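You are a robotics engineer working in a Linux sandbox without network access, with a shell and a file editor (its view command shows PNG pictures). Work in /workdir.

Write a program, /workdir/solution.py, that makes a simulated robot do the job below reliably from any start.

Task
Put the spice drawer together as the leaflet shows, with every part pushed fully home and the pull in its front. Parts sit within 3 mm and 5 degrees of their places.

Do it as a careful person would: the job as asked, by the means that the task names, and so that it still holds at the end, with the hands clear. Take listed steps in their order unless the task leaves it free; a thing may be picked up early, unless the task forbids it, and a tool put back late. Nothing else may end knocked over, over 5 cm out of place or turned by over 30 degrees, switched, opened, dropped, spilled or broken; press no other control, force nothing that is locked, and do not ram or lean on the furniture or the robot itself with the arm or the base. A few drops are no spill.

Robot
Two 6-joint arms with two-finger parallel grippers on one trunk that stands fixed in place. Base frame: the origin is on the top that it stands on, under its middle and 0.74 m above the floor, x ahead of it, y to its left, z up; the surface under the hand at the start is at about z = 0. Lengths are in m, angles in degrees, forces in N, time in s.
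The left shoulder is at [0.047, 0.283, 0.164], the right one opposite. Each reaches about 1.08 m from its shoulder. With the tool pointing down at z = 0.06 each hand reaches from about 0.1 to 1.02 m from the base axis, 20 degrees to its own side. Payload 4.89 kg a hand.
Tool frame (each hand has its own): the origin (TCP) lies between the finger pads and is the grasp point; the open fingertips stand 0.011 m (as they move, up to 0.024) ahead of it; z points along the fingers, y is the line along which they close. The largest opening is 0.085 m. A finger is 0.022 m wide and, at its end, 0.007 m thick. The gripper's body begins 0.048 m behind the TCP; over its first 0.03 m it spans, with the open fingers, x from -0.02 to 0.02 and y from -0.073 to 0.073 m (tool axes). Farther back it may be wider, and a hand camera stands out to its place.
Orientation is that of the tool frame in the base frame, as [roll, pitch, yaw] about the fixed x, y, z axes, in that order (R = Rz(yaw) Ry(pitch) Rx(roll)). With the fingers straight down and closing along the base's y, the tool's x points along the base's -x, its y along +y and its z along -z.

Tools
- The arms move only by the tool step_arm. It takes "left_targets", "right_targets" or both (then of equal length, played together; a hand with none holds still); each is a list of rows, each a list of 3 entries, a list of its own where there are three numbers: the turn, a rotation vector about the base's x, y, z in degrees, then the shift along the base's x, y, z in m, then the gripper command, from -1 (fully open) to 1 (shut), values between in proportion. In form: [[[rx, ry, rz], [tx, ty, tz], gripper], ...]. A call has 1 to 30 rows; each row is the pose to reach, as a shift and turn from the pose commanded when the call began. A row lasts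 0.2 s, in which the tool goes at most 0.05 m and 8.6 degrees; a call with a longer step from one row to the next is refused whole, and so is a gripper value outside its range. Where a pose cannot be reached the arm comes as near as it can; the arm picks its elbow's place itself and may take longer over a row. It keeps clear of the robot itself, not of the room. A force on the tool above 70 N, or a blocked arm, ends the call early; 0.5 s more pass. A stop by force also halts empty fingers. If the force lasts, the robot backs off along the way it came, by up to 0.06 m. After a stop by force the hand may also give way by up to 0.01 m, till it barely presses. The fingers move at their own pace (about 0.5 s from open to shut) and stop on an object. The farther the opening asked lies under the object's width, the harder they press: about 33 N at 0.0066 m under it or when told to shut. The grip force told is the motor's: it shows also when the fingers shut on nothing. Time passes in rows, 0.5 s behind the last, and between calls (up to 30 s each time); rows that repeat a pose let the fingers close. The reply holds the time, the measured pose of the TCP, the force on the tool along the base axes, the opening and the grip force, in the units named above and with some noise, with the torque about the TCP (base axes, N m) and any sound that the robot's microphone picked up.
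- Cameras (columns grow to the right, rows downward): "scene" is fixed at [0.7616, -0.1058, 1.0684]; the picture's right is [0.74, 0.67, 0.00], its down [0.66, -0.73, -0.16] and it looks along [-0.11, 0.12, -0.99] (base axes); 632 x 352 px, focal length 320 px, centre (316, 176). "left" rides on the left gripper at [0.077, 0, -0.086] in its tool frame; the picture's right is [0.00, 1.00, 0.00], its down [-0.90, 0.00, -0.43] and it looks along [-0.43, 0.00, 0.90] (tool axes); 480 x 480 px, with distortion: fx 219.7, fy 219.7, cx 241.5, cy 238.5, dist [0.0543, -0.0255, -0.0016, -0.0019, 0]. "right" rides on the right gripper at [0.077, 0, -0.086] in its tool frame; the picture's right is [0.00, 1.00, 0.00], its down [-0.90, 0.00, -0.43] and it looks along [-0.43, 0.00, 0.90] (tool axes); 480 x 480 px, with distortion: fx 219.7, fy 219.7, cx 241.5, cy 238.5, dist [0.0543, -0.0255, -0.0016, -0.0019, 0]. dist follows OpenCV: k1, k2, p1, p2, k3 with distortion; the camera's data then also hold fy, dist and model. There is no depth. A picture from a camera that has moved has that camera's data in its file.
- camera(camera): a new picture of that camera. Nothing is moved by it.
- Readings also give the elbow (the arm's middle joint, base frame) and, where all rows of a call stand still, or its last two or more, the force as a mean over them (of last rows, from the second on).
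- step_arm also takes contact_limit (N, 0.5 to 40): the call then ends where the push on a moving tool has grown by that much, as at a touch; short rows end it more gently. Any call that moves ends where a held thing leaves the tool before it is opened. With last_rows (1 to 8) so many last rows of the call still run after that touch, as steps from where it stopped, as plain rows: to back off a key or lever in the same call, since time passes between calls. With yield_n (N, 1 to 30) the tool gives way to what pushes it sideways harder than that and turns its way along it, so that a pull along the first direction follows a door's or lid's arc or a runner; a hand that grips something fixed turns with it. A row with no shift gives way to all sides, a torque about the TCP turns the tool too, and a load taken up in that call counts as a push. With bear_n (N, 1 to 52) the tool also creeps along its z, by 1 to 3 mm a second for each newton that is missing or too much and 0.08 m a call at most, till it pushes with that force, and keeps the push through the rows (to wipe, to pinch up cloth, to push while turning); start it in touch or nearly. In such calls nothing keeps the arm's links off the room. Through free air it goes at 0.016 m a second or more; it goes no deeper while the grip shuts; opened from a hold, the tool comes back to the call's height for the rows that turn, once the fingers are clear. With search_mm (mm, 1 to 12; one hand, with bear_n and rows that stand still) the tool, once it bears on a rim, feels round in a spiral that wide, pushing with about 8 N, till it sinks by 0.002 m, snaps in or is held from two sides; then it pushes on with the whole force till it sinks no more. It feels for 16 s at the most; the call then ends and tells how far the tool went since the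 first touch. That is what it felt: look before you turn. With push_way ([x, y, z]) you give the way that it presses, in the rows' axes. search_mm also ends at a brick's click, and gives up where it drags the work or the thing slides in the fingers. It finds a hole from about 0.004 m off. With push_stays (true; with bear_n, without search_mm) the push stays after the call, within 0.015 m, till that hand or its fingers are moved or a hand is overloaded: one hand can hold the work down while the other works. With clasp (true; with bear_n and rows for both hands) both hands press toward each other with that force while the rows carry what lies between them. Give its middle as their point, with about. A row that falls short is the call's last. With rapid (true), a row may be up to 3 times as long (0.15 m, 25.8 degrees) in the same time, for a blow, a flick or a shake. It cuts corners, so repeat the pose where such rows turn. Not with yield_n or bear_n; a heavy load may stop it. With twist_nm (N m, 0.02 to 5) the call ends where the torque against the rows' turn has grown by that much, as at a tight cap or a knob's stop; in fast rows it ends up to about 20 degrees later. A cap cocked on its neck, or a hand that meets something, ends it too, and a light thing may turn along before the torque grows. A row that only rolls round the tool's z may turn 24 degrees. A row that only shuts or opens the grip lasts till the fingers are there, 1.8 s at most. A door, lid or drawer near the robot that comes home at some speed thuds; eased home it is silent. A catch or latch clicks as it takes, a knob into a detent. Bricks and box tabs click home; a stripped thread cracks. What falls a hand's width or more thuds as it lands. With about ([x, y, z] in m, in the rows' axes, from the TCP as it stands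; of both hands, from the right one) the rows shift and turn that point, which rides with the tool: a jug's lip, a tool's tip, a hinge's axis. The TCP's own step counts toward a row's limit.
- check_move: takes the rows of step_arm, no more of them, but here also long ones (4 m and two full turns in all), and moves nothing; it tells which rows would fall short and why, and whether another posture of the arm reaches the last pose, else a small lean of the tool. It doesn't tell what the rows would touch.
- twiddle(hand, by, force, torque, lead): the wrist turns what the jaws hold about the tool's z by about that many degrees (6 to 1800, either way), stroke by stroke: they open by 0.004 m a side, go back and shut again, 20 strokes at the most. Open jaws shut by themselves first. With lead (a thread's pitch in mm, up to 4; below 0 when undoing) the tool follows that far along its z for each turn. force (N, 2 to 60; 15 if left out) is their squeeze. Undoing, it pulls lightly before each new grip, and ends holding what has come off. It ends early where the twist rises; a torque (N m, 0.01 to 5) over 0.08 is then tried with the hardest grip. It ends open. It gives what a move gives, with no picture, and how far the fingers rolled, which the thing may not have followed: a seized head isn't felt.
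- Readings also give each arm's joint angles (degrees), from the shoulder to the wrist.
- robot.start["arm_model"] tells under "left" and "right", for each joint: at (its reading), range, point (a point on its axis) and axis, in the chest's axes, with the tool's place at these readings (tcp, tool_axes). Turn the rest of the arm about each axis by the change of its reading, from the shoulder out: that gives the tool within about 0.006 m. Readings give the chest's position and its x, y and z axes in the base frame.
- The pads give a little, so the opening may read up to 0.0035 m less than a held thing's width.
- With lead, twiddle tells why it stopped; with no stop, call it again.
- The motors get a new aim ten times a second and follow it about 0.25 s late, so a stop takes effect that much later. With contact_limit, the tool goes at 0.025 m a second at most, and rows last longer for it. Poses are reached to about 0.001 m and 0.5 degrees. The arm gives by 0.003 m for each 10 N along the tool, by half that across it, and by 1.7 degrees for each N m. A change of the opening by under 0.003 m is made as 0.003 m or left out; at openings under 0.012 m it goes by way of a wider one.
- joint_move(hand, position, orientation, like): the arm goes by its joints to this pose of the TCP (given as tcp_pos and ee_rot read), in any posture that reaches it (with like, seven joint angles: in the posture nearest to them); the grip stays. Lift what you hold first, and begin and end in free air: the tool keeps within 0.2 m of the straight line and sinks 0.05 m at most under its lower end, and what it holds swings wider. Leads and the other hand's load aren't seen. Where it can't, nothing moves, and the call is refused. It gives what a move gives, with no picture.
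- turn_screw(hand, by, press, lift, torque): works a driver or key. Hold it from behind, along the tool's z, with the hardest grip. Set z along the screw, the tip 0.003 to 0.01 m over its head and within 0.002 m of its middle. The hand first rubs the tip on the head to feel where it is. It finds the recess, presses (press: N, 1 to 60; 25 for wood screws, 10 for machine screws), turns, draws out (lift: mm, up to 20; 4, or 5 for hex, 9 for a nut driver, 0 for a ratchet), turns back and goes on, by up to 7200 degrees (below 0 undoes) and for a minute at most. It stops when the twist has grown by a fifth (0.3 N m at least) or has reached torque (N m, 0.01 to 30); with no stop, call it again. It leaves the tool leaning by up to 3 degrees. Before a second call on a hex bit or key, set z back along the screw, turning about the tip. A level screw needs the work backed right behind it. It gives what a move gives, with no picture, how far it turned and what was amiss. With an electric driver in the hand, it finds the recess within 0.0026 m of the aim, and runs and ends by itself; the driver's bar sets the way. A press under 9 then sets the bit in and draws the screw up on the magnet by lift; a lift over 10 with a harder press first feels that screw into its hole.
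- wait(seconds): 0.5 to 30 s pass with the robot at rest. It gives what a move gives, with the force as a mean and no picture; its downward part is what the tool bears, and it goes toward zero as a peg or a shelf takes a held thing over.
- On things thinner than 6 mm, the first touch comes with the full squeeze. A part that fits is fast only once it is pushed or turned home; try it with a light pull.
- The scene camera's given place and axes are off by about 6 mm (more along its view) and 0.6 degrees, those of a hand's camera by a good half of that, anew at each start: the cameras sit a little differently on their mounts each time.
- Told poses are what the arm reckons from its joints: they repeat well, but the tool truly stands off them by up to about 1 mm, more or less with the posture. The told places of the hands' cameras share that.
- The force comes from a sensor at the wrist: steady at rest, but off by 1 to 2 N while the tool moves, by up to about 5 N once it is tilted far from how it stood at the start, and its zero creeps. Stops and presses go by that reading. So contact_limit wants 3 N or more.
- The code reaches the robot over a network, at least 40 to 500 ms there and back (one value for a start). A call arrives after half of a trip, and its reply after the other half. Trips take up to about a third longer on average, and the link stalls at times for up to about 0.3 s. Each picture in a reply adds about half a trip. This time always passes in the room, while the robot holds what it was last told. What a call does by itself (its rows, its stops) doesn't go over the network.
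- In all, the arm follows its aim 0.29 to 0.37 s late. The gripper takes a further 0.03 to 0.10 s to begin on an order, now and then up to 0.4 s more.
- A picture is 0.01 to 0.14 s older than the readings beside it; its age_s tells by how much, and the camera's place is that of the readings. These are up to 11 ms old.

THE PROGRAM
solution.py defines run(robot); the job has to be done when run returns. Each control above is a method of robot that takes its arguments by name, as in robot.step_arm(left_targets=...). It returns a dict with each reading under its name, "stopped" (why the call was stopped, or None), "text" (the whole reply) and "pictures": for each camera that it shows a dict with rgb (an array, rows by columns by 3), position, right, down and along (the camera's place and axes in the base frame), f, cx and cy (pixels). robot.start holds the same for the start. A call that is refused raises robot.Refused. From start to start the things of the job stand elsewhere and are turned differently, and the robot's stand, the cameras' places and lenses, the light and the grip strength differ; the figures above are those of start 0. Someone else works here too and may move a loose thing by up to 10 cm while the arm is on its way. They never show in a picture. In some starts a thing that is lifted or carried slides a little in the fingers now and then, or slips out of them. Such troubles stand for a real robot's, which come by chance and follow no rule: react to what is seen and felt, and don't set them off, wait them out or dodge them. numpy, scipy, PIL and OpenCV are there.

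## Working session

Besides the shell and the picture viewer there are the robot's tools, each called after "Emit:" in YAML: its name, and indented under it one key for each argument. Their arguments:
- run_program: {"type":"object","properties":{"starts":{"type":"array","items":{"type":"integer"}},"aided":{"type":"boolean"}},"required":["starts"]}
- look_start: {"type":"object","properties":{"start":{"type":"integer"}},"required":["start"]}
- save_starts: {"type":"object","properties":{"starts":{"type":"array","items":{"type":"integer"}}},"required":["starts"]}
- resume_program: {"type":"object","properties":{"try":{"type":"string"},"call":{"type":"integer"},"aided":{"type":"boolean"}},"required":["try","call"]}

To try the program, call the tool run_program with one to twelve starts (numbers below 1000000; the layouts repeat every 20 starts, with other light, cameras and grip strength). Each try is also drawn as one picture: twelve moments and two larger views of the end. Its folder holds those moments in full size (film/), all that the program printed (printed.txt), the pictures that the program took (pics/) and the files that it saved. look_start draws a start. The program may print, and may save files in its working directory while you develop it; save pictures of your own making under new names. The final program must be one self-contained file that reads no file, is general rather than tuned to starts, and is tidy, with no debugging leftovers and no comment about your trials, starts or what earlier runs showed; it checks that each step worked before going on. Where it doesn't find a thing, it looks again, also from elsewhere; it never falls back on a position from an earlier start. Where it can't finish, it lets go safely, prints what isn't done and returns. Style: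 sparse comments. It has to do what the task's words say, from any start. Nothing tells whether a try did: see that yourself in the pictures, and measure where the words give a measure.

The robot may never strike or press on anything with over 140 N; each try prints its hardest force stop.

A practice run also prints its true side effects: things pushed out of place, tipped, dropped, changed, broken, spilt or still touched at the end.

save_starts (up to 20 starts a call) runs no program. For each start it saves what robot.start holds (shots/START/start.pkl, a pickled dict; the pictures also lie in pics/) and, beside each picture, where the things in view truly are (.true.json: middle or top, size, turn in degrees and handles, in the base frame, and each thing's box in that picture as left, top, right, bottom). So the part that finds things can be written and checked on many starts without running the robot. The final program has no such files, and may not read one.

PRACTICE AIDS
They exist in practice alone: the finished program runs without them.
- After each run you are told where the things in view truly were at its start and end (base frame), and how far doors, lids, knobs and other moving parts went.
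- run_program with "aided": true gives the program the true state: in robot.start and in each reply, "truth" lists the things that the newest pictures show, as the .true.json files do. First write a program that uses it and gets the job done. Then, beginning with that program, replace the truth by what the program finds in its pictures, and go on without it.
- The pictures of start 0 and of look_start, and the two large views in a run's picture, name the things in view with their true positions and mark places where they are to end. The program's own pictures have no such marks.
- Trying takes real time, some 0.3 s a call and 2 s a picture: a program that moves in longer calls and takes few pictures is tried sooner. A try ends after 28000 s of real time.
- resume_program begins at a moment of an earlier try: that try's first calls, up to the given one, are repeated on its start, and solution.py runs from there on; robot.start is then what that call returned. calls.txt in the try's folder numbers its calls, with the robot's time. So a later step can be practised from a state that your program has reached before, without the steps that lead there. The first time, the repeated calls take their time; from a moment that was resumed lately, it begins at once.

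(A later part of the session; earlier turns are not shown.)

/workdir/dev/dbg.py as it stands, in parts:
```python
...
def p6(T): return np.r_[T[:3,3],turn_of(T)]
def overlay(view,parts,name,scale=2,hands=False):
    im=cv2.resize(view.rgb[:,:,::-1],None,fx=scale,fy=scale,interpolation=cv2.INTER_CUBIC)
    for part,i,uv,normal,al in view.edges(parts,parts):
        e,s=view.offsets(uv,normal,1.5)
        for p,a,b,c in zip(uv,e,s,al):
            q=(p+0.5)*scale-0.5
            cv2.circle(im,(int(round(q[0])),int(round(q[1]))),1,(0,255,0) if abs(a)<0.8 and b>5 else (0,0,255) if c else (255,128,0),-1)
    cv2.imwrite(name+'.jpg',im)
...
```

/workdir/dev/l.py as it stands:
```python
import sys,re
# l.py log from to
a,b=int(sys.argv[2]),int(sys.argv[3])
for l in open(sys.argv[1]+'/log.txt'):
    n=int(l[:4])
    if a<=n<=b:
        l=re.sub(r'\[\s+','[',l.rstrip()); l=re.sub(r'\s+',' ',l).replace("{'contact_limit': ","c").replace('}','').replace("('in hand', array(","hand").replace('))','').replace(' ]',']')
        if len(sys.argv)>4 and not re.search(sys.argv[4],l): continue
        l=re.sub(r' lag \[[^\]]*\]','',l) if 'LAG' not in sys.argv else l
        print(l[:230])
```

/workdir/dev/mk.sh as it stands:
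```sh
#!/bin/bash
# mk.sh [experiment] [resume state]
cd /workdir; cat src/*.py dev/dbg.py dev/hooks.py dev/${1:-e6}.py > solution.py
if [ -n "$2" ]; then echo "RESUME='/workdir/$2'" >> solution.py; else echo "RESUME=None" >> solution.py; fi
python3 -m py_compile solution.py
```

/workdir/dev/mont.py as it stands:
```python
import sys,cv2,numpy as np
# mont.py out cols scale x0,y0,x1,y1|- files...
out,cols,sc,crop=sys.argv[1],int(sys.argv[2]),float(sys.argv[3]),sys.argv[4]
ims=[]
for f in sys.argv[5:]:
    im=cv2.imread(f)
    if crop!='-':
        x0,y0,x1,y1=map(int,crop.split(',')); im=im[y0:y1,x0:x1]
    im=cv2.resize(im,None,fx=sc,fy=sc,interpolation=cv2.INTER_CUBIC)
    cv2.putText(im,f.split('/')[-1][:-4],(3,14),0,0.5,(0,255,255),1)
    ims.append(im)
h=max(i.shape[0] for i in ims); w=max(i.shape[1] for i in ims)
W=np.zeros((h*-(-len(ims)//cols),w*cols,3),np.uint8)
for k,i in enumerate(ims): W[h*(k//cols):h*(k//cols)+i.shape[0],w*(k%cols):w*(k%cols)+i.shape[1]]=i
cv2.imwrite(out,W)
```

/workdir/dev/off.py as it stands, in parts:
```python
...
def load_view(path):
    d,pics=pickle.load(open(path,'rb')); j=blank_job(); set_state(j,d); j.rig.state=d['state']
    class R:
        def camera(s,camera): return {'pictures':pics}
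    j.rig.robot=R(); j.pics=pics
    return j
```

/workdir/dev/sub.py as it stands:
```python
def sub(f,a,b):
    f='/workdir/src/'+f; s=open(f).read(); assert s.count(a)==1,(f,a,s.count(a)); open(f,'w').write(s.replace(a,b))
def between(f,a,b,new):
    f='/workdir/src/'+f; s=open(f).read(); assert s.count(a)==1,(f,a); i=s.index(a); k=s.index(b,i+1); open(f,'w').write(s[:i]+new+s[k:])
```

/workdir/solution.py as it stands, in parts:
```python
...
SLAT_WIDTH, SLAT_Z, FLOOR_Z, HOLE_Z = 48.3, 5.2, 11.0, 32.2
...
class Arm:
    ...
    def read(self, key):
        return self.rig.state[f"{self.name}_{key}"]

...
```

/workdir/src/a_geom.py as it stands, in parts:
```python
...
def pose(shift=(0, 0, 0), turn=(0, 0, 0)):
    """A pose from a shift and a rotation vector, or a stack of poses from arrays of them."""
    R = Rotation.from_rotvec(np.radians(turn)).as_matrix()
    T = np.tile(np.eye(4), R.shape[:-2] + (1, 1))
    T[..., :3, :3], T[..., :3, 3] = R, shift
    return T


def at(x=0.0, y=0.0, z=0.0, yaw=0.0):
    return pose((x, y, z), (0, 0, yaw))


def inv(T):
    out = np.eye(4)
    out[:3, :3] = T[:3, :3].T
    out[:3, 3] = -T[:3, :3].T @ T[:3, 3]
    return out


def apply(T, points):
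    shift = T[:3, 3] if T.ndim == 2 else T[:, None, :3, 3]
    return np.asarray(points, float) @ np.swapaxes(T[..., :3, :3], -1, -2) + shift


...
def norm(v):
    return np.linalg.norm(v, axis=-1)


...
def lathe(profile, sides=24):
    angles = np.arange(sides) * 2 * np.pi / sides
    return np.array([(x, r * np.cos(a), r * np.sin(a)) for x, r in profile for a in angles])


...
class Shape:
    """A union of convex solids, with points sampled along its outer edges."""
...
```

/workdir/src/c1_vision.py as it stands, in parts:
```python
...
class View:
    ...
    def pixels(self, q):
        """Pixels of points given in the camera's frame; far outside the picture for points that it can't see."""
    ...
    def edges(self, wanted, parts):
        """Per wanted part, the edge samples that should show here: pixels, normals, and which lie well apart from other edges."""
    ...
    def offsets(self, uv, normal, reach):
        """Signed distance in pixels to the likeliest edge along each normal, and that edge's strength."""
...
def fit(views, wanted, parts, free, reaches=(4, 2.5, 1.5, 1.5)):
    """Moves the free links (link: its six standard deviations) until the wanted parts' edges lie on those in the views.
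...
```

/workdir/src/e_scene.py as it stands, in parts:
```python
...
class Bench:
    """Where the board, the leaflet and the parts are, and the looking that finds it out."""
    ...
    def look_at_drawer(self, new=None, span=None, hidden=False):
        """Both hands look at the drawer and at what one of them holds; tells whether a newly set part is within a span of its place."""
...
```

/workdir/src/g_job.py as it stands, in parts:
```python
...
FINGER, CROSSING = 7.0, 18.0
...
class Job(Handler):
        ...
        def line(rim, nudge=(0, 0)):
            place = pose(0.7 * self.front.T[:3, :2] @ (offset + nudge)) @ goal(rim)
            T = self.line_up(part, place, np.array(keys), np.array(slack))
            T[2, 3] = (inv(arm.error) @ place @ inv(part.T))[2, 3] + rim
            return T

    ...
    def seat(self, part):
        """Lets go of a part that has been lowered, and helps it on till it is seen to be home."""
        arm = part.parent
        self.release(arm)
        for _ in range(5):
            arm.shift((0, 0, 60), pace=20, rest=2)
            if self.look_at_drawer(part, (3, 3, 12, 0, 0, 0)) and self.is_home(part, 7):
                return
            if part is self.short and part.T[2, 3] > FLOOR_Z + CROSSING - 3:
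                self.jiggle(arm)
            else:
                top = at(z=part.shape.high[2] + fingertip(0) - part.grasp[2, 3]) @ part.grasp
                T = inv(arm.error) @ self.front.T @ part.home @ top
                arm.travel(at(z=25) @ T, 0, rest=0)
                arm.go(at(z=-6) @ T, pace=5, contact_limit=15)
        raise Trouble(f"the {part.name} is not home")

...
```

```bash
cd /workdir; cp -r src bak/src_048; python3 - <<'E'
exec(open('dev/sub.py').read())
sub('g_job.py',"part.T[2, 3] > FLOOR_Z + CROSSING - 3","part.T[2, 3] > FLOOR_Z + CROSSING / 2")
E
dev/mk.sh e6; tail -3 solution.py; cat dev/sum.py
```

```text
    try: j.persist(j.clear_hands)
    except Trouble: pass
RESUME=None
import re,sys
for r in sys.argv[1:]:
    out=[]
    for l in open('runs/'+r+'/log.txt').read().split('\n'):
        if 'INSTALL' in l: out.append('\n'+l[:4]+' '+l.split('INSTALL')[1][:8]+':')
        if 'stopped' in l: out.append('STOP'+l[:4].strip())
        if 'TROUBLE' in l: out.append('!'+l[:4].strip()+l.split('TROUBLE')[1]+'!')
        if 'TRUE' in l and 'leaflet' in l: out.append('LEAFLET'+l[:4].strip())
        m=re.search(r'(right|left) side \[(.*)\]',l)
        if m and 'search' not in l:
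            v=m.group(2).split()
            if abs(float(v[0]))<9: out.append(('(' if m.group(1)=='right' else '')+'%.1f'%(float(v[5])*(-1 if m.group(1)=='right' else 1))+(')' if m.group(1)=='left' else ''))
    print('==',r,' '.join(out))
```

Emit:
run_program:
  starts: [127,128,131,133,134,135,136,137]
  aided: true

```text
start 127: the program ran to its end; ended at 627 s after 274 calls; force stops 0; side effects: none; picture: runs/049_start127/film.png
truly, at the start (base frame, m): left drawer side middle [0.521, -0.115, 0.035], turned 90.0 degrees; right drawer side middle [0.521, 0.205, 0.035], turned 90.0 degrees; cedar bottom slat middle [0.455, -0.255, 0.021], turned 93.0 degrees; cedar bottom slat middle [0.54, -0.255, 0.021], turned 88.0 degrees; cedar bottom slat middle [0.625, -0.255, 0.021], turned 92.0 degrees; ash drawer back middle [0.44, 0.335, 0.035], turned 90.0 degrees; long cherry divider middle [0.5, 0.345, 0.027], turned 90.0 degrees; short cherry divider middle [0.56, 0.335, 0.027], turned 90.0 degrees; turned beech pull middle [0.649, 0.301, 0.022], turned 90.0 degrees; walnut drawer front middle [0.614, 0.045, 0.038], turned 90.0 degrees; spice drawer kit board middle [0.55, 0.045, 0.011], turned 90.0 degrees; spice drawer leaflet middle [0.235, 0.114, 0.133], turned 85.0 degrees
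truly, at the end (base frame, m): left drawer side middle [0.529, -0.013, 0.035], turned 91.0 degrees; right drawer side middle [0.529, 0.102, 0.035], turned 90.0 degrees; cedar bottom slat middle [0.488, 0.044, 0.017], turned 90.0 degrees; cedar bottom slat middle [0.584, 0.045, 0.017], turned 90.0 degrees; cedar bottom slat middle [0.536, 0.045, 0.017], turned 90.0 degrees; ash drawer back middle [0.458, 0.043, 0.035], turned 90.0 degrees; long cherry divider middle [0.536, 0.044, 0.038], turned 1.0 degrees; short cherry divider middle [0.535, 0.044, 0.038], turned -90.0 degrees; turned beech pull middle [0.634, 0.045, 0.04], turned 91.0 degrees
done [-0.16  1.14]

start 128: the program ran to its end; ended at 578 s after 256 calls; force stops 0; side effects: none; picture: runs/049_start128/film.png
truly, at the start (base frame, m): left drawer side middle [0.521, -0.115, 0.035], turned 90.0 degrees; right drawer side middle [0.521, 0.205, 0.035], turned 90.0 degrees; cedar bottom slat middle [0.455, -0.255, 0.021], turned 93.0 degrees; cedar bottom slat middle [0.54, -0.255, 0.021], turned 88.0 degrees; cedar bottom slat middle [0.625, -0.255, 0.021], turned 92.0 degrees; ash drawer back middle [0.44, 0.335, 0.035], turned 90.0 degrees; long cherry divider middle [0.5, 0.345, 0.027], turned 90.0 degrees; short cherry divider middle [0.56, 0.335, 0.027], turned 90.0 degrees; turned beech pull middle [0.649, 0.301, 0.022], turned 90.0 degrees; walnut drawer front middle [0.614, 0.045, 0.038], turned 90.0 degrees; spice drawer kit board middle [0.55, 0.045, 0.011], turned 90.0 degrees
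truly, at the end (base frame, m): left drawer side middle [0.528, -0.012, 0.035], turned 90.0 degrees; right drawer side middle [0.529, 0.103, 0.035], turned 89.0 degrees; cedar bottom slat middle [0.535, 0.045, 0.017], turned 89.0 degrees; cedar bottom slat middle [0.583, 0.045, 0.017], turned 89.0 degrees; cedar bottom slat middle [0.487, 0.046, 0.017], turned 89.0 degrees; ash drawer back middle [0.458, 0.047, 0.035], turned 89.0 degrees; long cherry divider middle [0.535, 0.046, 0.038], turned -1.0 degrees; short cherry divider middle [0.535, 0.045, 0.038], turned -91.0 degrees; turned beech pull middle [0.634, 0.045, 0.04], turned 90.0 degrees
done [-0.17  0.9 ]

start 131: the program ran to its end; ended at 673 s after 286 calls; force stops 0; side effects: none; picture: runs/049_start131/film.png
truly, at the start (base frame, m): left drawer side middle [0.521, -0.215, 0.035], turned 90.0 degrees; right drawer side middle [0.521, 0.105, 0.035], turned 90.0 degrees; cedar bottom slat middle [0.455, -0.355, 0.021], turned 93.0 degrees; cedar bottom slat middle [0.54, -0.355, 0.021], turned 88.0 degrees; cedar bottom slat middle [0.625, -0.355, 0.021], turned 92.0 degrees; ash drawer back middle [0.44, 0.235, 0.035], turned 90.0 degrees; long cherry divider middle [0.5, 0.245, 0.027], turned 90.0 degrees; short cherry divider middle [0.56, 0.235, 0.027], turned 90.0 degrees; turned beech pull middle [0.649, 0.201, 0.022], turned 90.0 degrees; walnut drawer front middle [0.614, -0.055, 0.038], turned 90.0 degrees; spice drawer kit board middle [0.55, -0.055, 0.011], turned 90.0 degrees; spice drawer leaflet middle [0.219, -0.03, 0.133], turned 84.0 degrees
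truly, at the end (base frame, m): left drawer side middle [0.528, -0.113, 0.035], turned 91.0 degrees; right drawer side middle [0.526, 0.002, 0.035], turned 91.0 degrees; cedar bottom slat middle [0.582, -0.054, 0.017], turned -89.0 degrees; cedar bottom slat middle [0.534, -0.055, 0.017], turned -89.0 degrees; cedar bottom slat middle [0.486, -0.056, 0.017], turned -89.0 degrees; ash drawer back middle [0.456, -0.056, 0.035], turned 91.0 degrees; long cherry divider middle [0.533, -0.055, 0.038], turned -179.0 degrees; short cherry divider middle [0.534, -0.055, 0.038], turned 91.0 degrees; turned beech pull middle [0.632, -0.054, 0.04], turned 92.0 degrees
done [ 0.99 -0.11]

start 133: the program ran to its end; ended at 920 s after 389 calls; force stops 0; side effects: none; picture: runs/049_start133/film.png
truly, at the start (base frame, m): left drawer side middle [0.521, -0.065, 0.035], turned 90.0 degrees; right drawer side middle [0.521, 0.255, 0.035], turned 90.0 degrees; cedar bottom slat middle [0.455, -0.205, 0.021], turned 93.0 degrees; cedar bottom slat middle [0.54, -0.205, 0.021], turned 88.0 degrees; cedar bottom slat middle [0.625, -0.205, 0.021], turned 92.0 degrees; ash drawer back middle [0.44, 0.385, 0.035], turned 90.0 degrees; long cherry divider middle [0.5, 0.395, 0.027], turned 90.0 degrees; short cherry divider middle [0.56, 0.385, 0.027], turned 90.0 degrees; turned beech pull middle [0.649, 0.351, 0.022], turned 90.0 degrees; walnut drawer front middle [0.614, 0.095, 0.038], turned 90.0 degrees; spice drawer kit board middle [0.55, 0.095, 0.011], turned 90.0 degrees
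truly, at the end (base frame, m): left drawer side middle [0.52, 0.04, 0.035], turned 88.0 degrees; right drawer side middle [0.523, 0.155, 0.035], turned 88.0 degrees; cedar bottom slat middle [0.48, 0.099, 0.017], turned 88.0 degrees; cedar bottom slat middle [0.576, 0.096, 0.017], turned 89.0 degrees; cedar bottom slat middle [0.528, 0.097, 0.017], turned 88.0 degrees; ash drawer back middle [0.45, 0.1, 0.035], turned 88.0 degrees; long cherry divider middle [0.528, 0.098, 0.038], turned -2.0 degrees; short cherry divider middle [0.528, 0.098, 0.038], turned -92.0 degrees; turned beech pull middle [0.626, 0.094, 0.04], turned 89.0 degrees
 259   603 TROUBLE the pull is not home
 315   737 TROUBLE the pull is not home
done [ 0.89 -0.33]

start 134: the program ran to its end; ended at 578 s after 265 calls; force stops 0; side effects: none; picture: runs/049_start134/film.png
truly, at the start (base frame, m): left drawer side middle [0.521, -0.115, 0.035], turned 90.0 degrees; right drawer side middle [0.521, 0.205, 0.035], turned 90.0 degrees; cedar bottom slat middle [0.455, -0.255, 0.021], turned 93.0 degrees; cedar bottom slat middle [0.54, -0.255, 0.021], turned 88.0 degrees; cedar bottom slat middle [0.625, -0.255, 0.021], turned 92.0 degrees; ash drawer back middle [0.44, 0.335, 0.035], turned 90.0 degrees; long cherry divider middle [0.5, 0.345, 0.027], turned 90.0 degrees; short cherry divider middle [0.56, 0.335, 0.027], turned 90.0 degrees; turned beech pull middle [0.649, 0.301, 0.022], turned 90.0 degrees; walnut drawer front middle [0.614, 0.045, 0.038], turned 90.0 degrees; spice drawer kit board middle [0.55, 0.045, 0.011], turned 90.0 degrees; spice drawer leaflet middle [0.236, 0.02, 0.133], turned 85.0 degrees
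truly, at the end (base frame, m): left drawer side middle [0.531, -0.011, 0.035], turned 90.0 degrees; right drawer side middle [0.531, 0.104, 0.035], turned 90.0 degrees; cedar bottom slat middle [0.538, 0.046, 0.017], turned 90.0 degrees; cedar bottom slat middle [0.586, 0.047, 0.017], turned 90.0 degrees; cedar bottom slat middle [0.49, 0.047, 0.017], turned 90.0 degrees; ash drawer back middle [0.46, 0.047, 0.035], turned 90.0 degrees; long cherry divider middle [0.538, 0.047, 0.038], turned 0.0 degrees; short cherry divider middle [0.538, 0.047, 0.038], turned -90.0 degrees; turned beech pull middle [0.636, 0.047, 0.04], turned 90.0 degrees
done [-0.72  1.16]

start 135: the program ran to its end; ended at 610 s after 280 calls; force stops 0; side effects: none; picture: runs/049_start135/film.png
truly, at the start (base frame, m): left drawer side middle [0.521, -0.115, 0.035], turned 90.0 degrees; right drawer side middle [0.521, 0.205, 0.035], turned 90.0 degrees; cedar bottom slat middle [0.455, -0.255, 0.021], turned 93.0 degrees; cedar bottom slat middle [0.54, -0.255, 0.021], turned 88.0 degrees; cedar bottom slat middle [0.625, -0.255, 0.021], turned 92.0 degrees; ash drawer back middle [0.44, 0.335, 0.035], turned 90.0 degrees; long cherry divider middle [0.5, 0.345, 0.027], turned 90.0 degrees; short cherry divider middle [0.56, 0.335, 0.027], turned 90.0 degrees; turned beech pull middle [0.649, 0.301, 0.022], turned 90.0 degrees; walnut drawer front middle [0.614, 0.045, 0.038], turned 90.0 degrees; spice drawer kit board middle [0.55, 0.045, 0.011], turned 90.0 degrees; spice drawer leaflet middle [0.209, 0.008, 0.133], turned 88.0 degrees
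truly, at the end (base frame, m): left drawer side middle [0.533, -0.011, 0.035], turned 89.0 degrees; right drawer side middle [0.536, 0.104, 0.035], turned 89.0 degrees; cedar bottom slat middle [0.493, 0.047, 0.017], turned 89.0 degrees; cedar bottom slat middle [0.541, 0.046, 0.017], turned 89.0 degrees; cedar bottom slat middle [0.589, 0.046, 0.017], turned 89.0 degrees; ash drawer back middle [0.463, 0.047, 0.035], turned 89.0 degrees; long cherry divider middle [0.541, 0.046, 0.038], turned -1.0 degrees; short cherry divider middle [0.541, 0.046, 0.038], turned -91.0 degrees; turned beech pull middle [0.639, 0.044, 0.04], turned 89.0 degrees
done [-0.26  0.93]

start 136: the program ran to its end; ended at 743 s after 348 calls; force stops 0; side effects: none; picture: runs/049_start136/film.png
truly, at the start (base frame, m): left drawer side middle [0.521, -0.115, 0.035], turned 90.0 degrees; right drawer side middle [0.521, 0.205, 0.035], turned 90.0 degrees; cedar bottom slat middle [0.455, -0.255, 0.021], turned 93.0 degrees; cedar bottom slat middle [0.54, -0.255, 0.021], turned 88.0 degrees; cedar bottom slat middle [0.625, -0.255, 0.021], turned 92.0 degrees; ash drawer back middle [0.44, 0.335, 0.035], turned 90.0 degrees; long cherry divider middle [0.5, 0.345, 0.027], turned 90.0 degrees; short cherry divider middle [0.56, 0.335, 0.027], turned 90.0 degrees; turned beech pull middle [0.649, 0.301, 0.022], turned 90.0 degrees; walnut drawer front middle [0.614, 0.045, 0.038], turned 90.0 degrees; spice drawer kit board middle [0.55, 0.045, 0.011], turned 90.0 degrees
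truly, at the end (base frame, m): left drawer side middle [0.517, -0.021, 0.035], turned 97.0 degrees; right drawer side middle [0.504, 0.092, 0.035], turned 96.0 degrees; cedar bottom slat middle [0.469, 0.03, 0.017], turned 96.0 degrees; cedar bottom slat middle [0.565, 0.041, 0.017], turned 96.0 degrees; cedar bottom slat middle [0.517, 0.036, 0.017], turned 96.0 degrees; ash drawer back middle [0.44, 0.028, 0.035], turned 96.0 degrees; long cherry divider middle [0.517, 0.036, 0.038], turned 6.0 degrees; short cherry divider middle [0.517, 0.036, 0.038], turned -84.0 degrees; turned beech pull middle [0.615, 0.047, 0.04], turned 97.0 degrees
  31    86 TROUBLE the right side slipped out of the fingers
done [-0.48  0.46]

start 137: the program ran to its end; ended at 633 s after 282 calls; force stops 0; side effects: none; picture: runs/049_start137/film.png
truly, at the start (base frame, m): left drawer side middle [0.521, -0.065, 0.035], turned 90.0 degrees; right drawer side middle [0.521, 0.255, 0.035], turned 90.0 degrees; cedar bottom slat middle [0.455, -0.205, 0.021], turned 93.0 degrees; cedar bottom slat middle [0.54, -0.205, 0.021], turned 88.0 degrees; cedar bottom slat middle [0.625, -0.205, 0.021], turned 92.0 degrees; ash drawer back middle [0.44, 0.385, 0.035], turned 90.0 degrees; long cherry divider middle [0.5, 0.395, 0.027], turned 90.0 degrees; short cherry divider middle [0.56, 0.385, 0.027], turned 90.0 degrees; turned beech pull middle [0.649, 0.351, 0.022], turned 90.0 degrees; walnut drawer front middle [0.614, 0.095, 0.038], turned 90.0 degrees; spice drawer kit board middle [0.55, 0.095, 0.011], turned 90.0 degrees
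truly, at the end (base frame, m): left drawer side middle [0.524, 0.038, 0.035], turned 90.0 degrees; right drawer side middle [0.525, 0.153, 0.035], turned 89.0 degrees; cedar bottom slat middle [0.483, 0.096, 0.017], turned 89.0 degrees; cedar bottom slat middle [0.58, 0.095, 0.017], turned 89.0 degrees; cedar bottom slat middle [0.531, 0.096, 0.017], turned 89.0 degrees; ash drawer back middle [0.454, 0.096, 0.035], turned 89.0 degrees; long cherry divider middle [0.531, 0.096, 0.038], turned 0.0 degrees; short cherry divider middle [0.531, 0.096, 0.038], turned -91.0 degrees; turned beech pull middle [0.63, 0.095, 0.04], turned 90.0 degrees
done [-0.55  0.89]
```

```bash
cd /workdir; python3 dev/l.py runs/049_start133 236 389 "INSTALL|TROUBLE|pull|c15|search" | cut -c1-200 | sed -e 's/right side.*short divider [0-9./]*//' | head -70
```

```text
 237 550 TRUE turned beech pull [650. 351. 38.] yaw 94.0 tilt 90
 238 552 TRUE turned beech pull [675. 94. 133.] yaw 89.0 tilt 90
 239 554 TRUE turned beech pull [674. 94. 41.] yaw 89.0 tilt 90
 239 559 l 10 c15 at [687.3 94.7 57.8] F [-0.2 -0.4 0.6] M [0.06 -0.05 0.01] w 25.6 part [35.92 -0.34 -0.11 -0.04 -0.02 0.53]
 242 565 look 42 front 0.82/451 |  | pull
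 242 565 pull hand[0.27, -0.07, 0.61, -0.14, -0.13, 0.2]
 244 576 r 12 c15 at [430.3 97.6 41.1] F [0.8 -0.6 -0.2] M [0.09 0.1 0.04] w 0.0
 247 579 look 43 front 0.73/214 | 
 247 579 pull hand[0.39, -0.11, 0.33, -0.14, -0.33, 0.34]
 248 579 TRUE turned beech pull [655. 94. 41.] yaw 88.0 tilt 90
 249 583 TRUE turned beech pull [632. 95. 42.] yaw 89.0 tilt 90
 249 586 l 10 c15 at [644.7 96.3 59.] F [13.9 -0.7 -0.1] M [0.08 -0.24 -0.04] w 25.6 part [-6.78 0.49 1.03 -0.54 -0.8 0.15]
 259 603 look 45 front 0.97/288 |  |
 259 603 pull [-0.28 -1.51 -0. -0. -0. 0.64]
 259 603 TROUBLE the pull is not home
 259 603 INSTALL pull 1
 282 664 CHOOSE pull left [13. 0. 16.23 0. 180. 0.] 26 24 False strain 0
 285 674 look 55 pull 0.96/66
 285 674 pull [85.83 -0.5 41.21 -0.01 -0.08 -2.51]
 289 680 TRUE turned beech pull [661. 94. 40.] yaw 87.0 tilt 94
 290 682 TRUE turned beech pull [661. 94. 56.] yaw 87.0 tilt 94
 292 689 l 10 c15 at [685. 94.5 56.5] F [-1.5 0.4 0.8] M [-0.07 -0.23 0.01] w 25.6 part [36.07 -0.52 -0.34 -0.07 -0.02 -0.1]
 295 695 look 56 front 0.83/449 |  | pull
 295 695 pull hand[-1.07, 0.14, 0.85, 0.02, 2.71, 0.02]
 297 706 r 12 c15 at [428. 98.8 41.2] F [0.2 -0.2 0.6] M [0.04 0.06 0.02] w 0.0
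 300 708 look 57 front 0.76/223 | 
 300 708 pull hand[-0.95, 0.07, 0.74, 0.03, 2.68, 0.14]
 302 716 l 10 c15 at [640.7 95.7 58.9] F [1.6 0.2 -1.1] M [-0.04 -0.09 -0.01] w 25.3 part [-7.31 -0.35 0.71 0.1 -0.8 -0.28] stopped in row 10 (left hand): the force on the tool changed by as much as w
 315 737 look 59 front 0.94/299 |  |
 315 737 pull [-0.55 -1.24 -0.01 -0. 0.01 -0.16]
 315 737 TROUBLE the pull is not home
 315 737 INSTALL pull 2
 338 798 CHOOSE pull left [13. -0. 16.23 -0. 180. -0.] 26 24 False strain 0
 341 807 look 69 pull 0.98/69
 341 807 pull [79.87 -0.92 41.19 -0. -0.05 1.47]
 346 815 TRUE turned beech pull [654. 95. 56.] yaw 90.0 tilt 93
 347 816 TRUE turned beech pull [665. 95. 133.] yaw 88.0 tilt 94
 348 822 l 10 c15 at [678.8 95. 58.1] F [-0.1 -0.1 0.8] M [0.02 -0.03 0.01] w 25.6 part [35.84 -0.41 0.76 0.05 0.14 0.29]
 351 828 look 70 front 0.88/422 |  | pull
 351 828 pull hand[-0.1 , 0.4 , 0.57, -0. , 0.51, 0.19]
 353 839 r 12 c15 at [423.3 99.3 40.6] F [1.4 -0.1 -0.1] M [0.02 0.2 0.] w 0.0
 356 842 look 71 front 0.89/195 | 
 356 842 pull hand[-0.3 , 0.32, 0.81, -0. , 0.72, 0.22]
 358 846 TRUE turned beech pull [626. 95. 41.] yaw 89.0 tilt 90
 358 849 l 10 c15 at [637.8 95. 58.7] F [0.8 0.2 0.8] M [-0.03 0.05 0.] w 25.6 part [-6.19 -0.14 0.44 0.42 -0.27 -0.59] stopped in row 10 (left hand): the force on the tool changed by as much as was a
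 371 869 look 73 front 0.94/300 |  |
 371 869 pull [0.9 -0.3 -0.02 -0. 0.02 -0.35]
 371 869 INSTALL finish 0
 376 886 look 74 front 0.83/371 | 
 376 886 pull [0.37 -0.6 -0.06 -0. 0.01 -0.46]
 380 895 look 75 front 0.88/92 |  
 380 895 pull [0.26 -0.4 -0. -0. 0. -0.5]
 387 909 look 76 front 0.90/355 | 
 387 909 pull [0.21 0.61 -0.01 0. 0. -0.26]
```

```bash
cd /workdir; python3 dev/l.py runs/049_start133 249 282 "look|search|pull" | cut -c1-260 | head -30; grep -o "look 59.*" runs/049_start133/log.txt | head -2; grep -o "look 73.*" runs/049_start133/log.txt; python3 dev/mont.py v/a.png 2 0.8 - runs/049_start133/v045_left.jpg runs/049_start133/v045_right.jpg
```

```text
 249 583 TRUE turned beech pull [632. 95. 42.] yaw 89.0 tilt 90
 251 586 look 44 front 0.90/245 | right side 0.73/231 | left side 0.77/376 | first slat 0.73/98 | second slat 0.71/50 | third slat 0.86/17 | back 0.84/58 | long divider 0.76/188 | short divider 0.85/167
 259 603 look 45 front 0.97/288 | right side 0.99/35 | left side 0.86/125 | first slat 0.99/43 | second slat 0.00/0 | third slat 0.47/42 | back 0.98/106 | long divider 0.95/9 | short divider 0.68/53 | pull 0.36/81
 259 603 pull [-0.28 -1.51 -0. -0. -0. 0.64]
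 259 603 TROUBLE the pull is not home
 259 603 INSTALL pull 1
 282 664 look 54 front 0.85/400 | right side 0.90/538 | left side 0.90/538 | first slat 0.98/26 | second slat 0.74/30 | third slat 0.69/47 | back 0.98/228 | long divider 0.93/427 | short divider 0.95/196
 282 664 CHOOSE pull left [13. 0. 16.23 0. 180. 0.] 26 24 False strain 0
look 59 front 0.94/299 | right side 0.99/36 | left side 0.88/134 | first slat 0.99/43 | second slat 0.00/0 | third slat 0.94/24 | back 0.98/105 | long divider 0.95/9 | short divider 0.66/46 | pull 0.42/87
look 73 front 0.94/300 | right side 0.99/38 | left side 0.89/145 | first slat 0.99/43 | second slat 0.00/0 | third slat 0.85/43 | back 0.98/106 | long divider 0.95/9 | short divider 0.77/46 | pull 0.52/120
```

View /workdir/v/a.png

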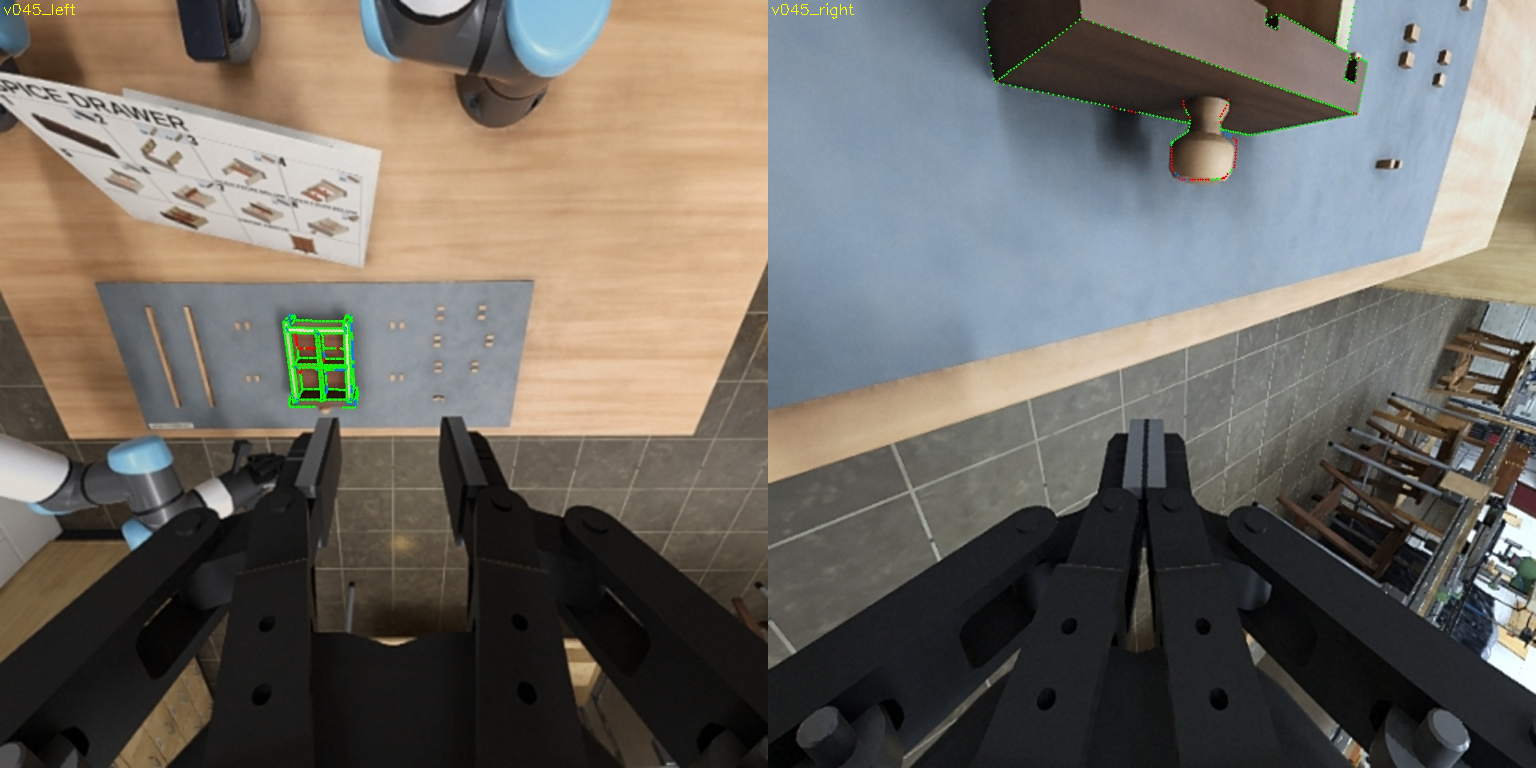

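```bash
cd /workdir; cat dev/off.py dev/t_look.py | head -60; for r in runs/049_*; do grep -A11 "look.*pull [0-9./]*$" $r/log.txt | grep -E "look|  pull" | sed -e 's/front.*| pull/pull/' | tail -6 | tr '\n' ' ' | tr -s ' ' | cut -c1-330; echo; done
```

```text
import glob,pickle,json,time,sys
for f in sorted(glob.glob('/workdir/src/*.py')): exec(compile(open(f).read(),f,'exec'))
exec(open('/workdir/dev/dbg.py').read())
def start_of(n): return pickle.load(open(f'/workdir/shots/{n}/start.pkl','rb'))
def truth_of(n):
    out={}
    for f in glob.glob(f'/workdir/shots/{n}/pics/*.true.json'):
        for t in json.load(open(f))['things']: out[t['name']]=t
    return out
def load_view(path):
    d,pics=pickle.load(open(path,'rb')); j=blank_job(); set_state(j,d); j.rig.state=d['state']
    class R:
        def camera(s,camera): return {'pictures':pics}
    j.rig.robot=R(); j.pics=pics
    return j
exec(open('/workdir/dev/off.py').read())
_r=Bench.refine
def refine(j,views,wanted,*a):
    met=_r(j,views,wanted,*a); j.met,j.vs=met,views; return met
Bench.refine=refine
for f in sys.argv[1:]:
    f,*name=f.split(':'); j=load_view('runs/'+f+'.pkl'); t=time.time()
    part=[p for p in j.parts if name and p.name.startswith(name[0])]
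    try:
        if len(j.pics)==1:
            arm=[a for a in j.arms if a.name in j.pics][0]; j.look_at_loose(arm,part[0]); print(p6(inv(j.board.T)@part[0].T))
        else: j.look_at_drawer(*([part[0],eval(name[1])] if part else []))
    except Trouble as e: print(e)
    print(f,'%.1fs'%(time.time()-t),' | '.join('%s %.2f/%d'%(p.name[:7],*q) for p,q in j.met.items()))
    for a in j.arms:
        if a.held: print('  hand',p6(a.held.T@a.held.grasp))
    for v in j.vs: overlay(v,j.known,'v/%s_%s'%(f.split('/')[1],v.arm.name))
 255 575 look 43 pull 0.81/122 255 575 pull ('in hand', array([ 0.73, -0.04, -0.08, 0.15, -0.03, -0.08])) 267 600 look 45 pull 0.64/135 267 600 pull [-0.18 -1.16 -0.02 -0. 0.02 -0.37] 272 616 look 46 pull 0.77/54 272 616 pull [ 0.19 -1.19 -0. 0. 0. -0.41] 

 234 527 look 41 pull 0.65/133 234 527 pull ('in hand', array([ 0.18, -0.52, -0.45, 0.07, -0.56, -0.35])) 249 552 look 43 pull 0.77/155 249 552 pull [ 1.06 -0.47 -0.02 -0. 0.03 -1.26] 254 568 look 44 pull 0.77/62 254 568 pull [ 0.76 -0.39 -0.03 0. 0.01 -1.28] 

 264 617 look 44 pull 0.74/133 264 617 pull ('in hand', array([-0.69, -0.05, 0.18, 0.03, -0.29, -0.18])) 279 646 look 46 pull 0.87/111 279 646 pull [ 0.08 -0.88 -0. -0. 0. 0.26] 284 662 look 47 pull 0.80/55 284 662 pull [ 0.12 -1.17 -0.03 0. 0. 0.15] 

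 376 886 look 74 pull 0.82/57 376 886 pull [ 0.37 -0.6 -0.06 -0. 0.01 -0.46] 380 895 look 75 pull 0.86/52 380 895 pull [ 0.26 -0.4 -0. -0. 0. -0.5 ] 387 909 look 76 pull 0.88/57 387 909 pull [ 0.21 0.61 -0.01 0. 0. -0.26] 

 246 530 look 42 pull 0.80/126 246 530 pull ('in hand', array([-0.59, -0.35, 0.01, -0.12, -0.26, -0.7 ])) 258 553 look 44 pull 0.58/151 258 553 pull [ 0.05 -0.57 -0.01 -0. 0. 0.3 ] 263 568 look 45 pull 0.77/49 263 568 pull [ 0.21 -1.29 -0.01 0. 0. 0.17] 

 258 558 look 43 pull 0.79/129 258 558 pull ('in hand', array([-0.74, -0. , -0.46, -0.08, 0.08, 0.73])) 273 583 look 45 pull 0.72/154 273 583 pull [ 0.71 -1.37 -0.02 -0. 0.01 -0.52] 278 600 look 46 pull 0.78/60 278 600 pull [ 0.28 -1.01 -0.03 0. 0. -0.53] 

 335 713 look 61 pull 0.72/54 335 713 pull [ 0.32 -0.89 -0.04 -0. 0. -0.65] 339 722 look 62 pull 0.85/59 339 722 pull [ 0.6 -0.43 0. 0. -0. -0.62] 346 733 look 63 pull 0.96/57 346 733 pull [ 0.27 0.75 -0.03 0. 0. -0.11] 

 260 580 look 45 pull 0.81/122 260 580 pull ('in hand', array([-0.65, 0.2 , -0.87, 0.05, 0.21, -0.22])) 275 607 look 47 pull 0.60/153 275 607 pull [ 0.45 -1.36 -0.02 -0. 0. 0.49] 280 623 look 48 pull 0.63/51 280 623 pull [ 0.01 -1.52 -0.04 -0. 0.01 0.4 ] 
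```

```bash
cd /workdir; cat > dev/t_pull.py <<'E'
exec(open('/workdir/dev/off.py').read())
_r=Bench.refine
def refine(j,views,wanted,*a):
    met=_r(j,views,wanted,*a); j.met,j.vs=met,views; return met
Bench.refine=refine
for f in ['127/v045','128/v043','131/v046','133/v045','133/v059','133/v073','134/v044','135/v045','137/v047','133/v076','136/v063']:
    j=load_view('runs/049_start'+f+'.pkl'); p=j.pull
    j.look_at_drawer(p,(12,0,0,0,0,0))
    a=j.met[p][0]
    p.T=p.home@at(z=-1)
    m=fit(j.vs,[p],j.known,{p:(1,0.1,2,0.1,0.1,0.1)},(3,2,1.5,1.5))
    q=p6(inv(p.home)@p.T)[:3]
    m2=fit(j.vs,[p],j.known,{p:(1,0.1,2,0.1,4,0.1)},(2,1.5,1.5))
    print(f,'%.2f -> %.2f'%(a,m[p][0]),q,'%.2f'%m2[p][0],p6(inv(p.home)@p.T))
E
python3 dev/t_pull.py; python3 - <<'E'
import json,glob
import re
for r in sorted(glob.glob('/workdir/runs/049*'))[:3]:
    import os; print([f for f in os.listdir(r) if not f.startswith(('v0','s0','s1','s2','s3'))])
E
```

```text
127/v045 0.64 -> 0.60 [ 0.09 -0.01 -1.17] 0.59 [ 0.19 -0.01 -1.21  0.    0.17  0.01]
128/v043 0.77 -> 0.59 [ 0.24  0.   -0.85] 0.72 [ 0.6  -0.01 -0.74  0.    0.84 -0.  ]
131/v046 0.87 -> 0.86 [ 0.62 -0.   -1.08] 0.86 [ 0.63 -0.01 -0.97 -0.    0.63  0.  ]
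133/v045 0.36 -> 0.26 [ 0.25 -0.   -1.19] 0.30 [ 0.31 -0.   -1.23  0.    1.07 -0.  ]
133/v059 0.42 -> 0.50 [ 0.11 -0.01 -1.37] 0.65 [ 0.33 -0.01 -1.31  0.    0.84 -0.01]
133/v073 0.52 -> 0.50 [ 0.09 -0.01 -1.5 ] 0.58 [ 0.26 -0.02 -1.46  0.    0.77 -0.01]
134/v044 0.58 -> 0.60 [ 0.25 -0.   -1.04] 0.64 [ 0.4  -0.01 -0.91 -0.    1.16  0.  ]
135/v045 0.72 -> 0.64 [ 0.16 -0.02 -1.33] 0.73 [ 0.4  -0.04 -1.24  0.    1.32 -0.01]
137/v047 0.60 -> 0.55 [ 0.19 -0.01 -1.21] 0.61 [ 0.37 -0.03 -1.22  0.    0.74 -0.  ]
133/v076 0.91 -> 0.94 [ 0.72  0.01 -1.14] 0.94 [ 0.76  0.01 -1.11  0.    0.74 -0.  ]
136/v063 0.97 -> 0.94 [ 0.89  0.01 -1.31] 0.97 [ 0.86  0.   -1.14  0.    1.29  0.  ]
['log.txt', 'film', 'calls.txt', 'solution.py', 'printed.txt', 'pics', 'film.png']
['log.txt', 'film', 'calls.txt', 'solution.py', 'printed.txt', 'pics', 'film.png']
['log.txt', 'film', 'calls.txt', 'solution.py', 'printed.txt', 'pics', 'film.png']
```

```bash
cd /workdir; grep -l "32.2\|HOLE_Z" bak/*/b_kit.py | head -3; grep -h "HOLE_Z =" bak/*/b_kit.py | sort | uniq -c; cat > dev/t_hole.py <<'E'
exec(open('/workdir/dev/off.py').read())
_r=Bench.refine
def refine(j,views,wanted,*a):
    met=_r(j,views,wanted,*a); j.met,j.vs=met,views; return met
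Bench.refine=refine
ims=[]
for f in ['127/v042','133/v042','131/v043','137/v044']:
    j=load_view('runs/049_start'+f+'.pkl'); j.look_at_drawer()
    for v in j.vs:
        if v.arm.held: continue
        y,z=np.meshgrid(np.arange(-15,15,0.1),np.arange(47,15,-0.1))
        P=apply(inv(v.pose())@j.front.T,np.dstack([np.full(y.shape,9),y,z]))
        uv=v.pixels(P).astype(np.float32)
        im=cv2.remap(v.rgb[:,:,::-1].copy(),uv[...,0],uv[...,1],cv2.INTER_CUBIC)
        im=np.clip(im*1.8,0,255).astype(np.uint8)
        for zz in (26,31,36): cv2.line(im,(0,int((47-zz)*10)),(300,int((47-zz)*10)),(0,255,0),1)
        for yy in (-5,0,5): cv2.line(im,(150+10*yy,0),(150+10*yy,320),(0,255,0),1)
        ims.append(im)
cv2.imwrite('v/a.png',np.hstack(ims))
E
python3 dev/t_hole.py
```

```text
bak/src_032/b_kit.py
bak/src_033/b_kit.py
bak/src_035/b_kit.py
      6 SLAT_WIDTH, SLAT_Z, FLOOR_Z, HOLE_Z = 48.3, 5.2, 11.0, 32.2
```

View /workdir/v/a.png

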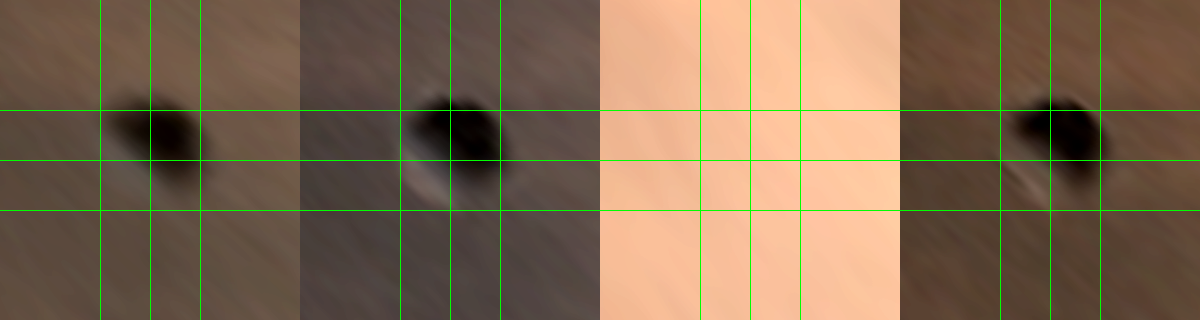

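```bash
cd /workdir; cat > dev/t_pull2.py <<'E'
exec(open('/workdir/dev/off.py').read())
_r=Bench.refine
def refine(j,views,wanted,*a):
    met=_r(j,views,wanted,*a); j.met,j.vs=met,views; return met
Bench.refine=refine
ims=[]
for f in ['127/v045','133/v045','135/v045']:
    j=load_view('runs/049_start'+f+'.pkl'); p=j.pull
    j.look_at_drawer(p,(12,0,0,0,0,0))
    p.T=p.home@at(z=-1)
    m2=fit(j.vs,[p],j.known,{p:(1,0.3,2,0.1,2,1)},(3,2,1.5,1.5)); print(m2[p],p6(inv(p.home)@p.T))
    v=min(j.vs,key=lambda v:norm(v.pose()[:3,3]-p.middle))
    overlay(v,[p,j.front],'v/t',scale=8); im=cv2.imread('v/t.jpg')
    u,w=(8*v.pixels(apply(inv(v.pose()),apply(p.pose(),(5,0,0))))).astype(int)
    ims.append(im[max(w-280,0):max(w-280,0)+560,u-240:u+240])
cv2.imwrite('v/a.png',np.hstack(ims))
E
python3 dev/t_pull2.py
```

```text
(np.float64(0.6691020896590667), np.float64(164.0)) [ 0.03 -0.04 -1.02 -0.    1.05  0.28]
(np.float64(0.33157530047645933), np.float64(111.0)) [ 0.22 -0.04 -1.29 -0.    1.09 -0.39]
(np.float64(0.7027131083389437), np.float64(163.0)) [ 0.35 -0.15 -0.97 -0.    1.14 -0.51]
```

View /workdir/v/a.png

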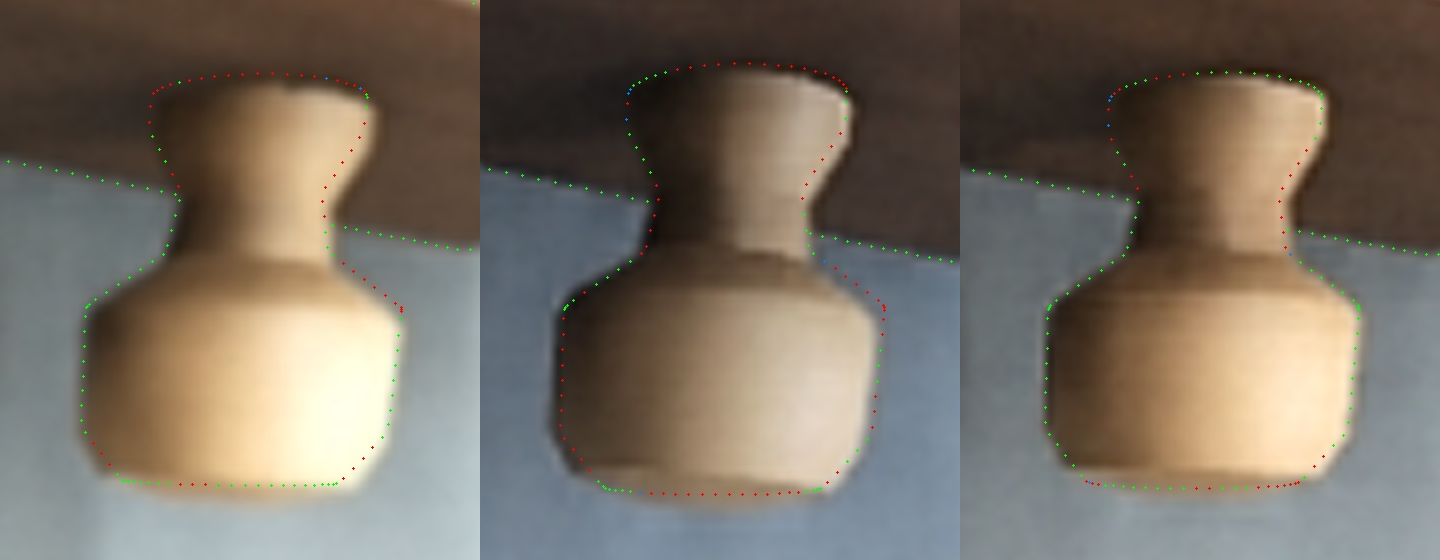

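```bash
cd /workdir; cat > dev/t_pull3.py <<'E'
exec(open('/workdir/dev/off.py').read())
_r=Bench.refine
def refine(j,views,wanted,*a):
    met=_r(j,views,wanted,*a); j.met,j.vs=met,views; return met
Bench.refine=refine
C=[]
for f in ['127/v045','128/v043','131/v046','133/v045','134/v044','135/v045','137/v047']:
    j=load_view('runs/049_start'+f+'.pkl'); p=j.pull
    j.look_at_drawer(p,(12,0,0,0,0,0)); p.T=p.home@pose((1,0,-1),(0,1,0))
    C.append((j,[min(j.vs,key=lambda v:norm(v.pose()[:3,3]-p.middle))],p.T))
def shape(q):
    a,rf,b,c,rn,d,rn2,e,rh,f,g,re=q
    return Shape([lathe([(-19, 4.2), (-18, 5), (a, 5)]), lathe([(a, rf), (b, rf), (c, rn)]), lathe([(c, rn), (d, rn2)]),
              lathe([(d, rn2), (e, rh), (f, rh), (g, re),(19,5)])], spacing=1.0)
def cost(q,refit=False):
    S=shape(q); tot=[];sh=[]
    for k,(j,vs,T) in enumerate(C):
        p=j.pull; p.shape=S; p.T=T
        if refit:
            p.T=p.home@pose((1,0,-1),(0,1,0))
            sh.append(fit(vs,[p],[p,j.front],{p:(0.3,0.3,0.5,0.1,1,1)},(3,2,1.5))[p][0]); C[k]=(j,vs,p.T)
        for _,i,uv,n,al in vs[0].edges([p],[p,j.front]):
            e,s=vs[0].offsets(uv,n,2.5); tot+=list(np.minimum(np.abs(e[s>5]),2))
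    if refit: print(np.array(sh),np.mean([p6(inv(j.pull.home)@T) for j,_,T in C],0))
    return np.mean(tot)
q=np.array([-8,8.5,-6,-2,6.1,2,6.8,6,13,14.5,17.8,10.5])
for it in range(4):
    best=cost(q,True)
    for step in (0.4,0.2):
        for k in range(len(q)):
            for s in (1,-1):
                r=q.copy(); r[k]+=s*step
                if r[10]>18.7: continue
                c=cost(r)
                if c<best: best,q=c,r
    print(best,q)
cost(q,True)
E
python3 dev/t_pull3.py; grep -h -A6 "beech pull" shots/0/pics/*scene*.true.json | tr -d ' \n' | cut -c1-200
```

```text
[0.64 0.66 0.93 0.56 0.62 0.68 0.6 ] [ 1.15  0.01 -0.98 -0.    1.3  -0.2 ]
0.3728389514362688 [-7.4  8.5 -5.4 -1.4  6.5  2.2  6.8  6.6 13.  14.9 17.6 10.7]
[0.89 0.86 0.93 0.73 0.84 0.87 0.87] [ 1.14 -0.   -0.92 -0.    1.5  -0.58]
0.3324362646328719 [-7.4  8.5 -5.4 -1.4  6.5  2.2  6.8  6.6 13.  14.9 17.6 10.7]
[0.89 0.86 0.93 0.73 0.84 0.87 0.87] [ 1.14 -0.   -0.92 -0.    1.5  -0.58]
0.3324362646328719 [-7.4  8.5 -5.4 -1.4  6.5  2.2  6.8  6.6 13.  14.9 17.6 10.7]
[0.89 0.86 0.93 0.73 0.84 0.87 0.87] [ 1.14 -0.   -0.92 -0.    1.5  -0.58]
0.3324362646328719 [-7.4  8.5 -5.4 -1.4  6.5  2.2  6.8  6.6 13.  14.9 17.6 10.7]
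[0.89 0.86 0.93 0.73 0.84 0.87 0.87] [ 1.14 -0.   -0.92 -0.    1.5  -0.58]
{"time_s":0.0,"things":[{"name":"leftdrawerside","centre":[0.521,-0.115,0.035],"size":[0.01,0.174,0.052],"yaw":90.0,"tilt":0,"foot_top_z":[0.009,0.061],"box":[236,160,279,199]},{"name":"rightdrawersid
```

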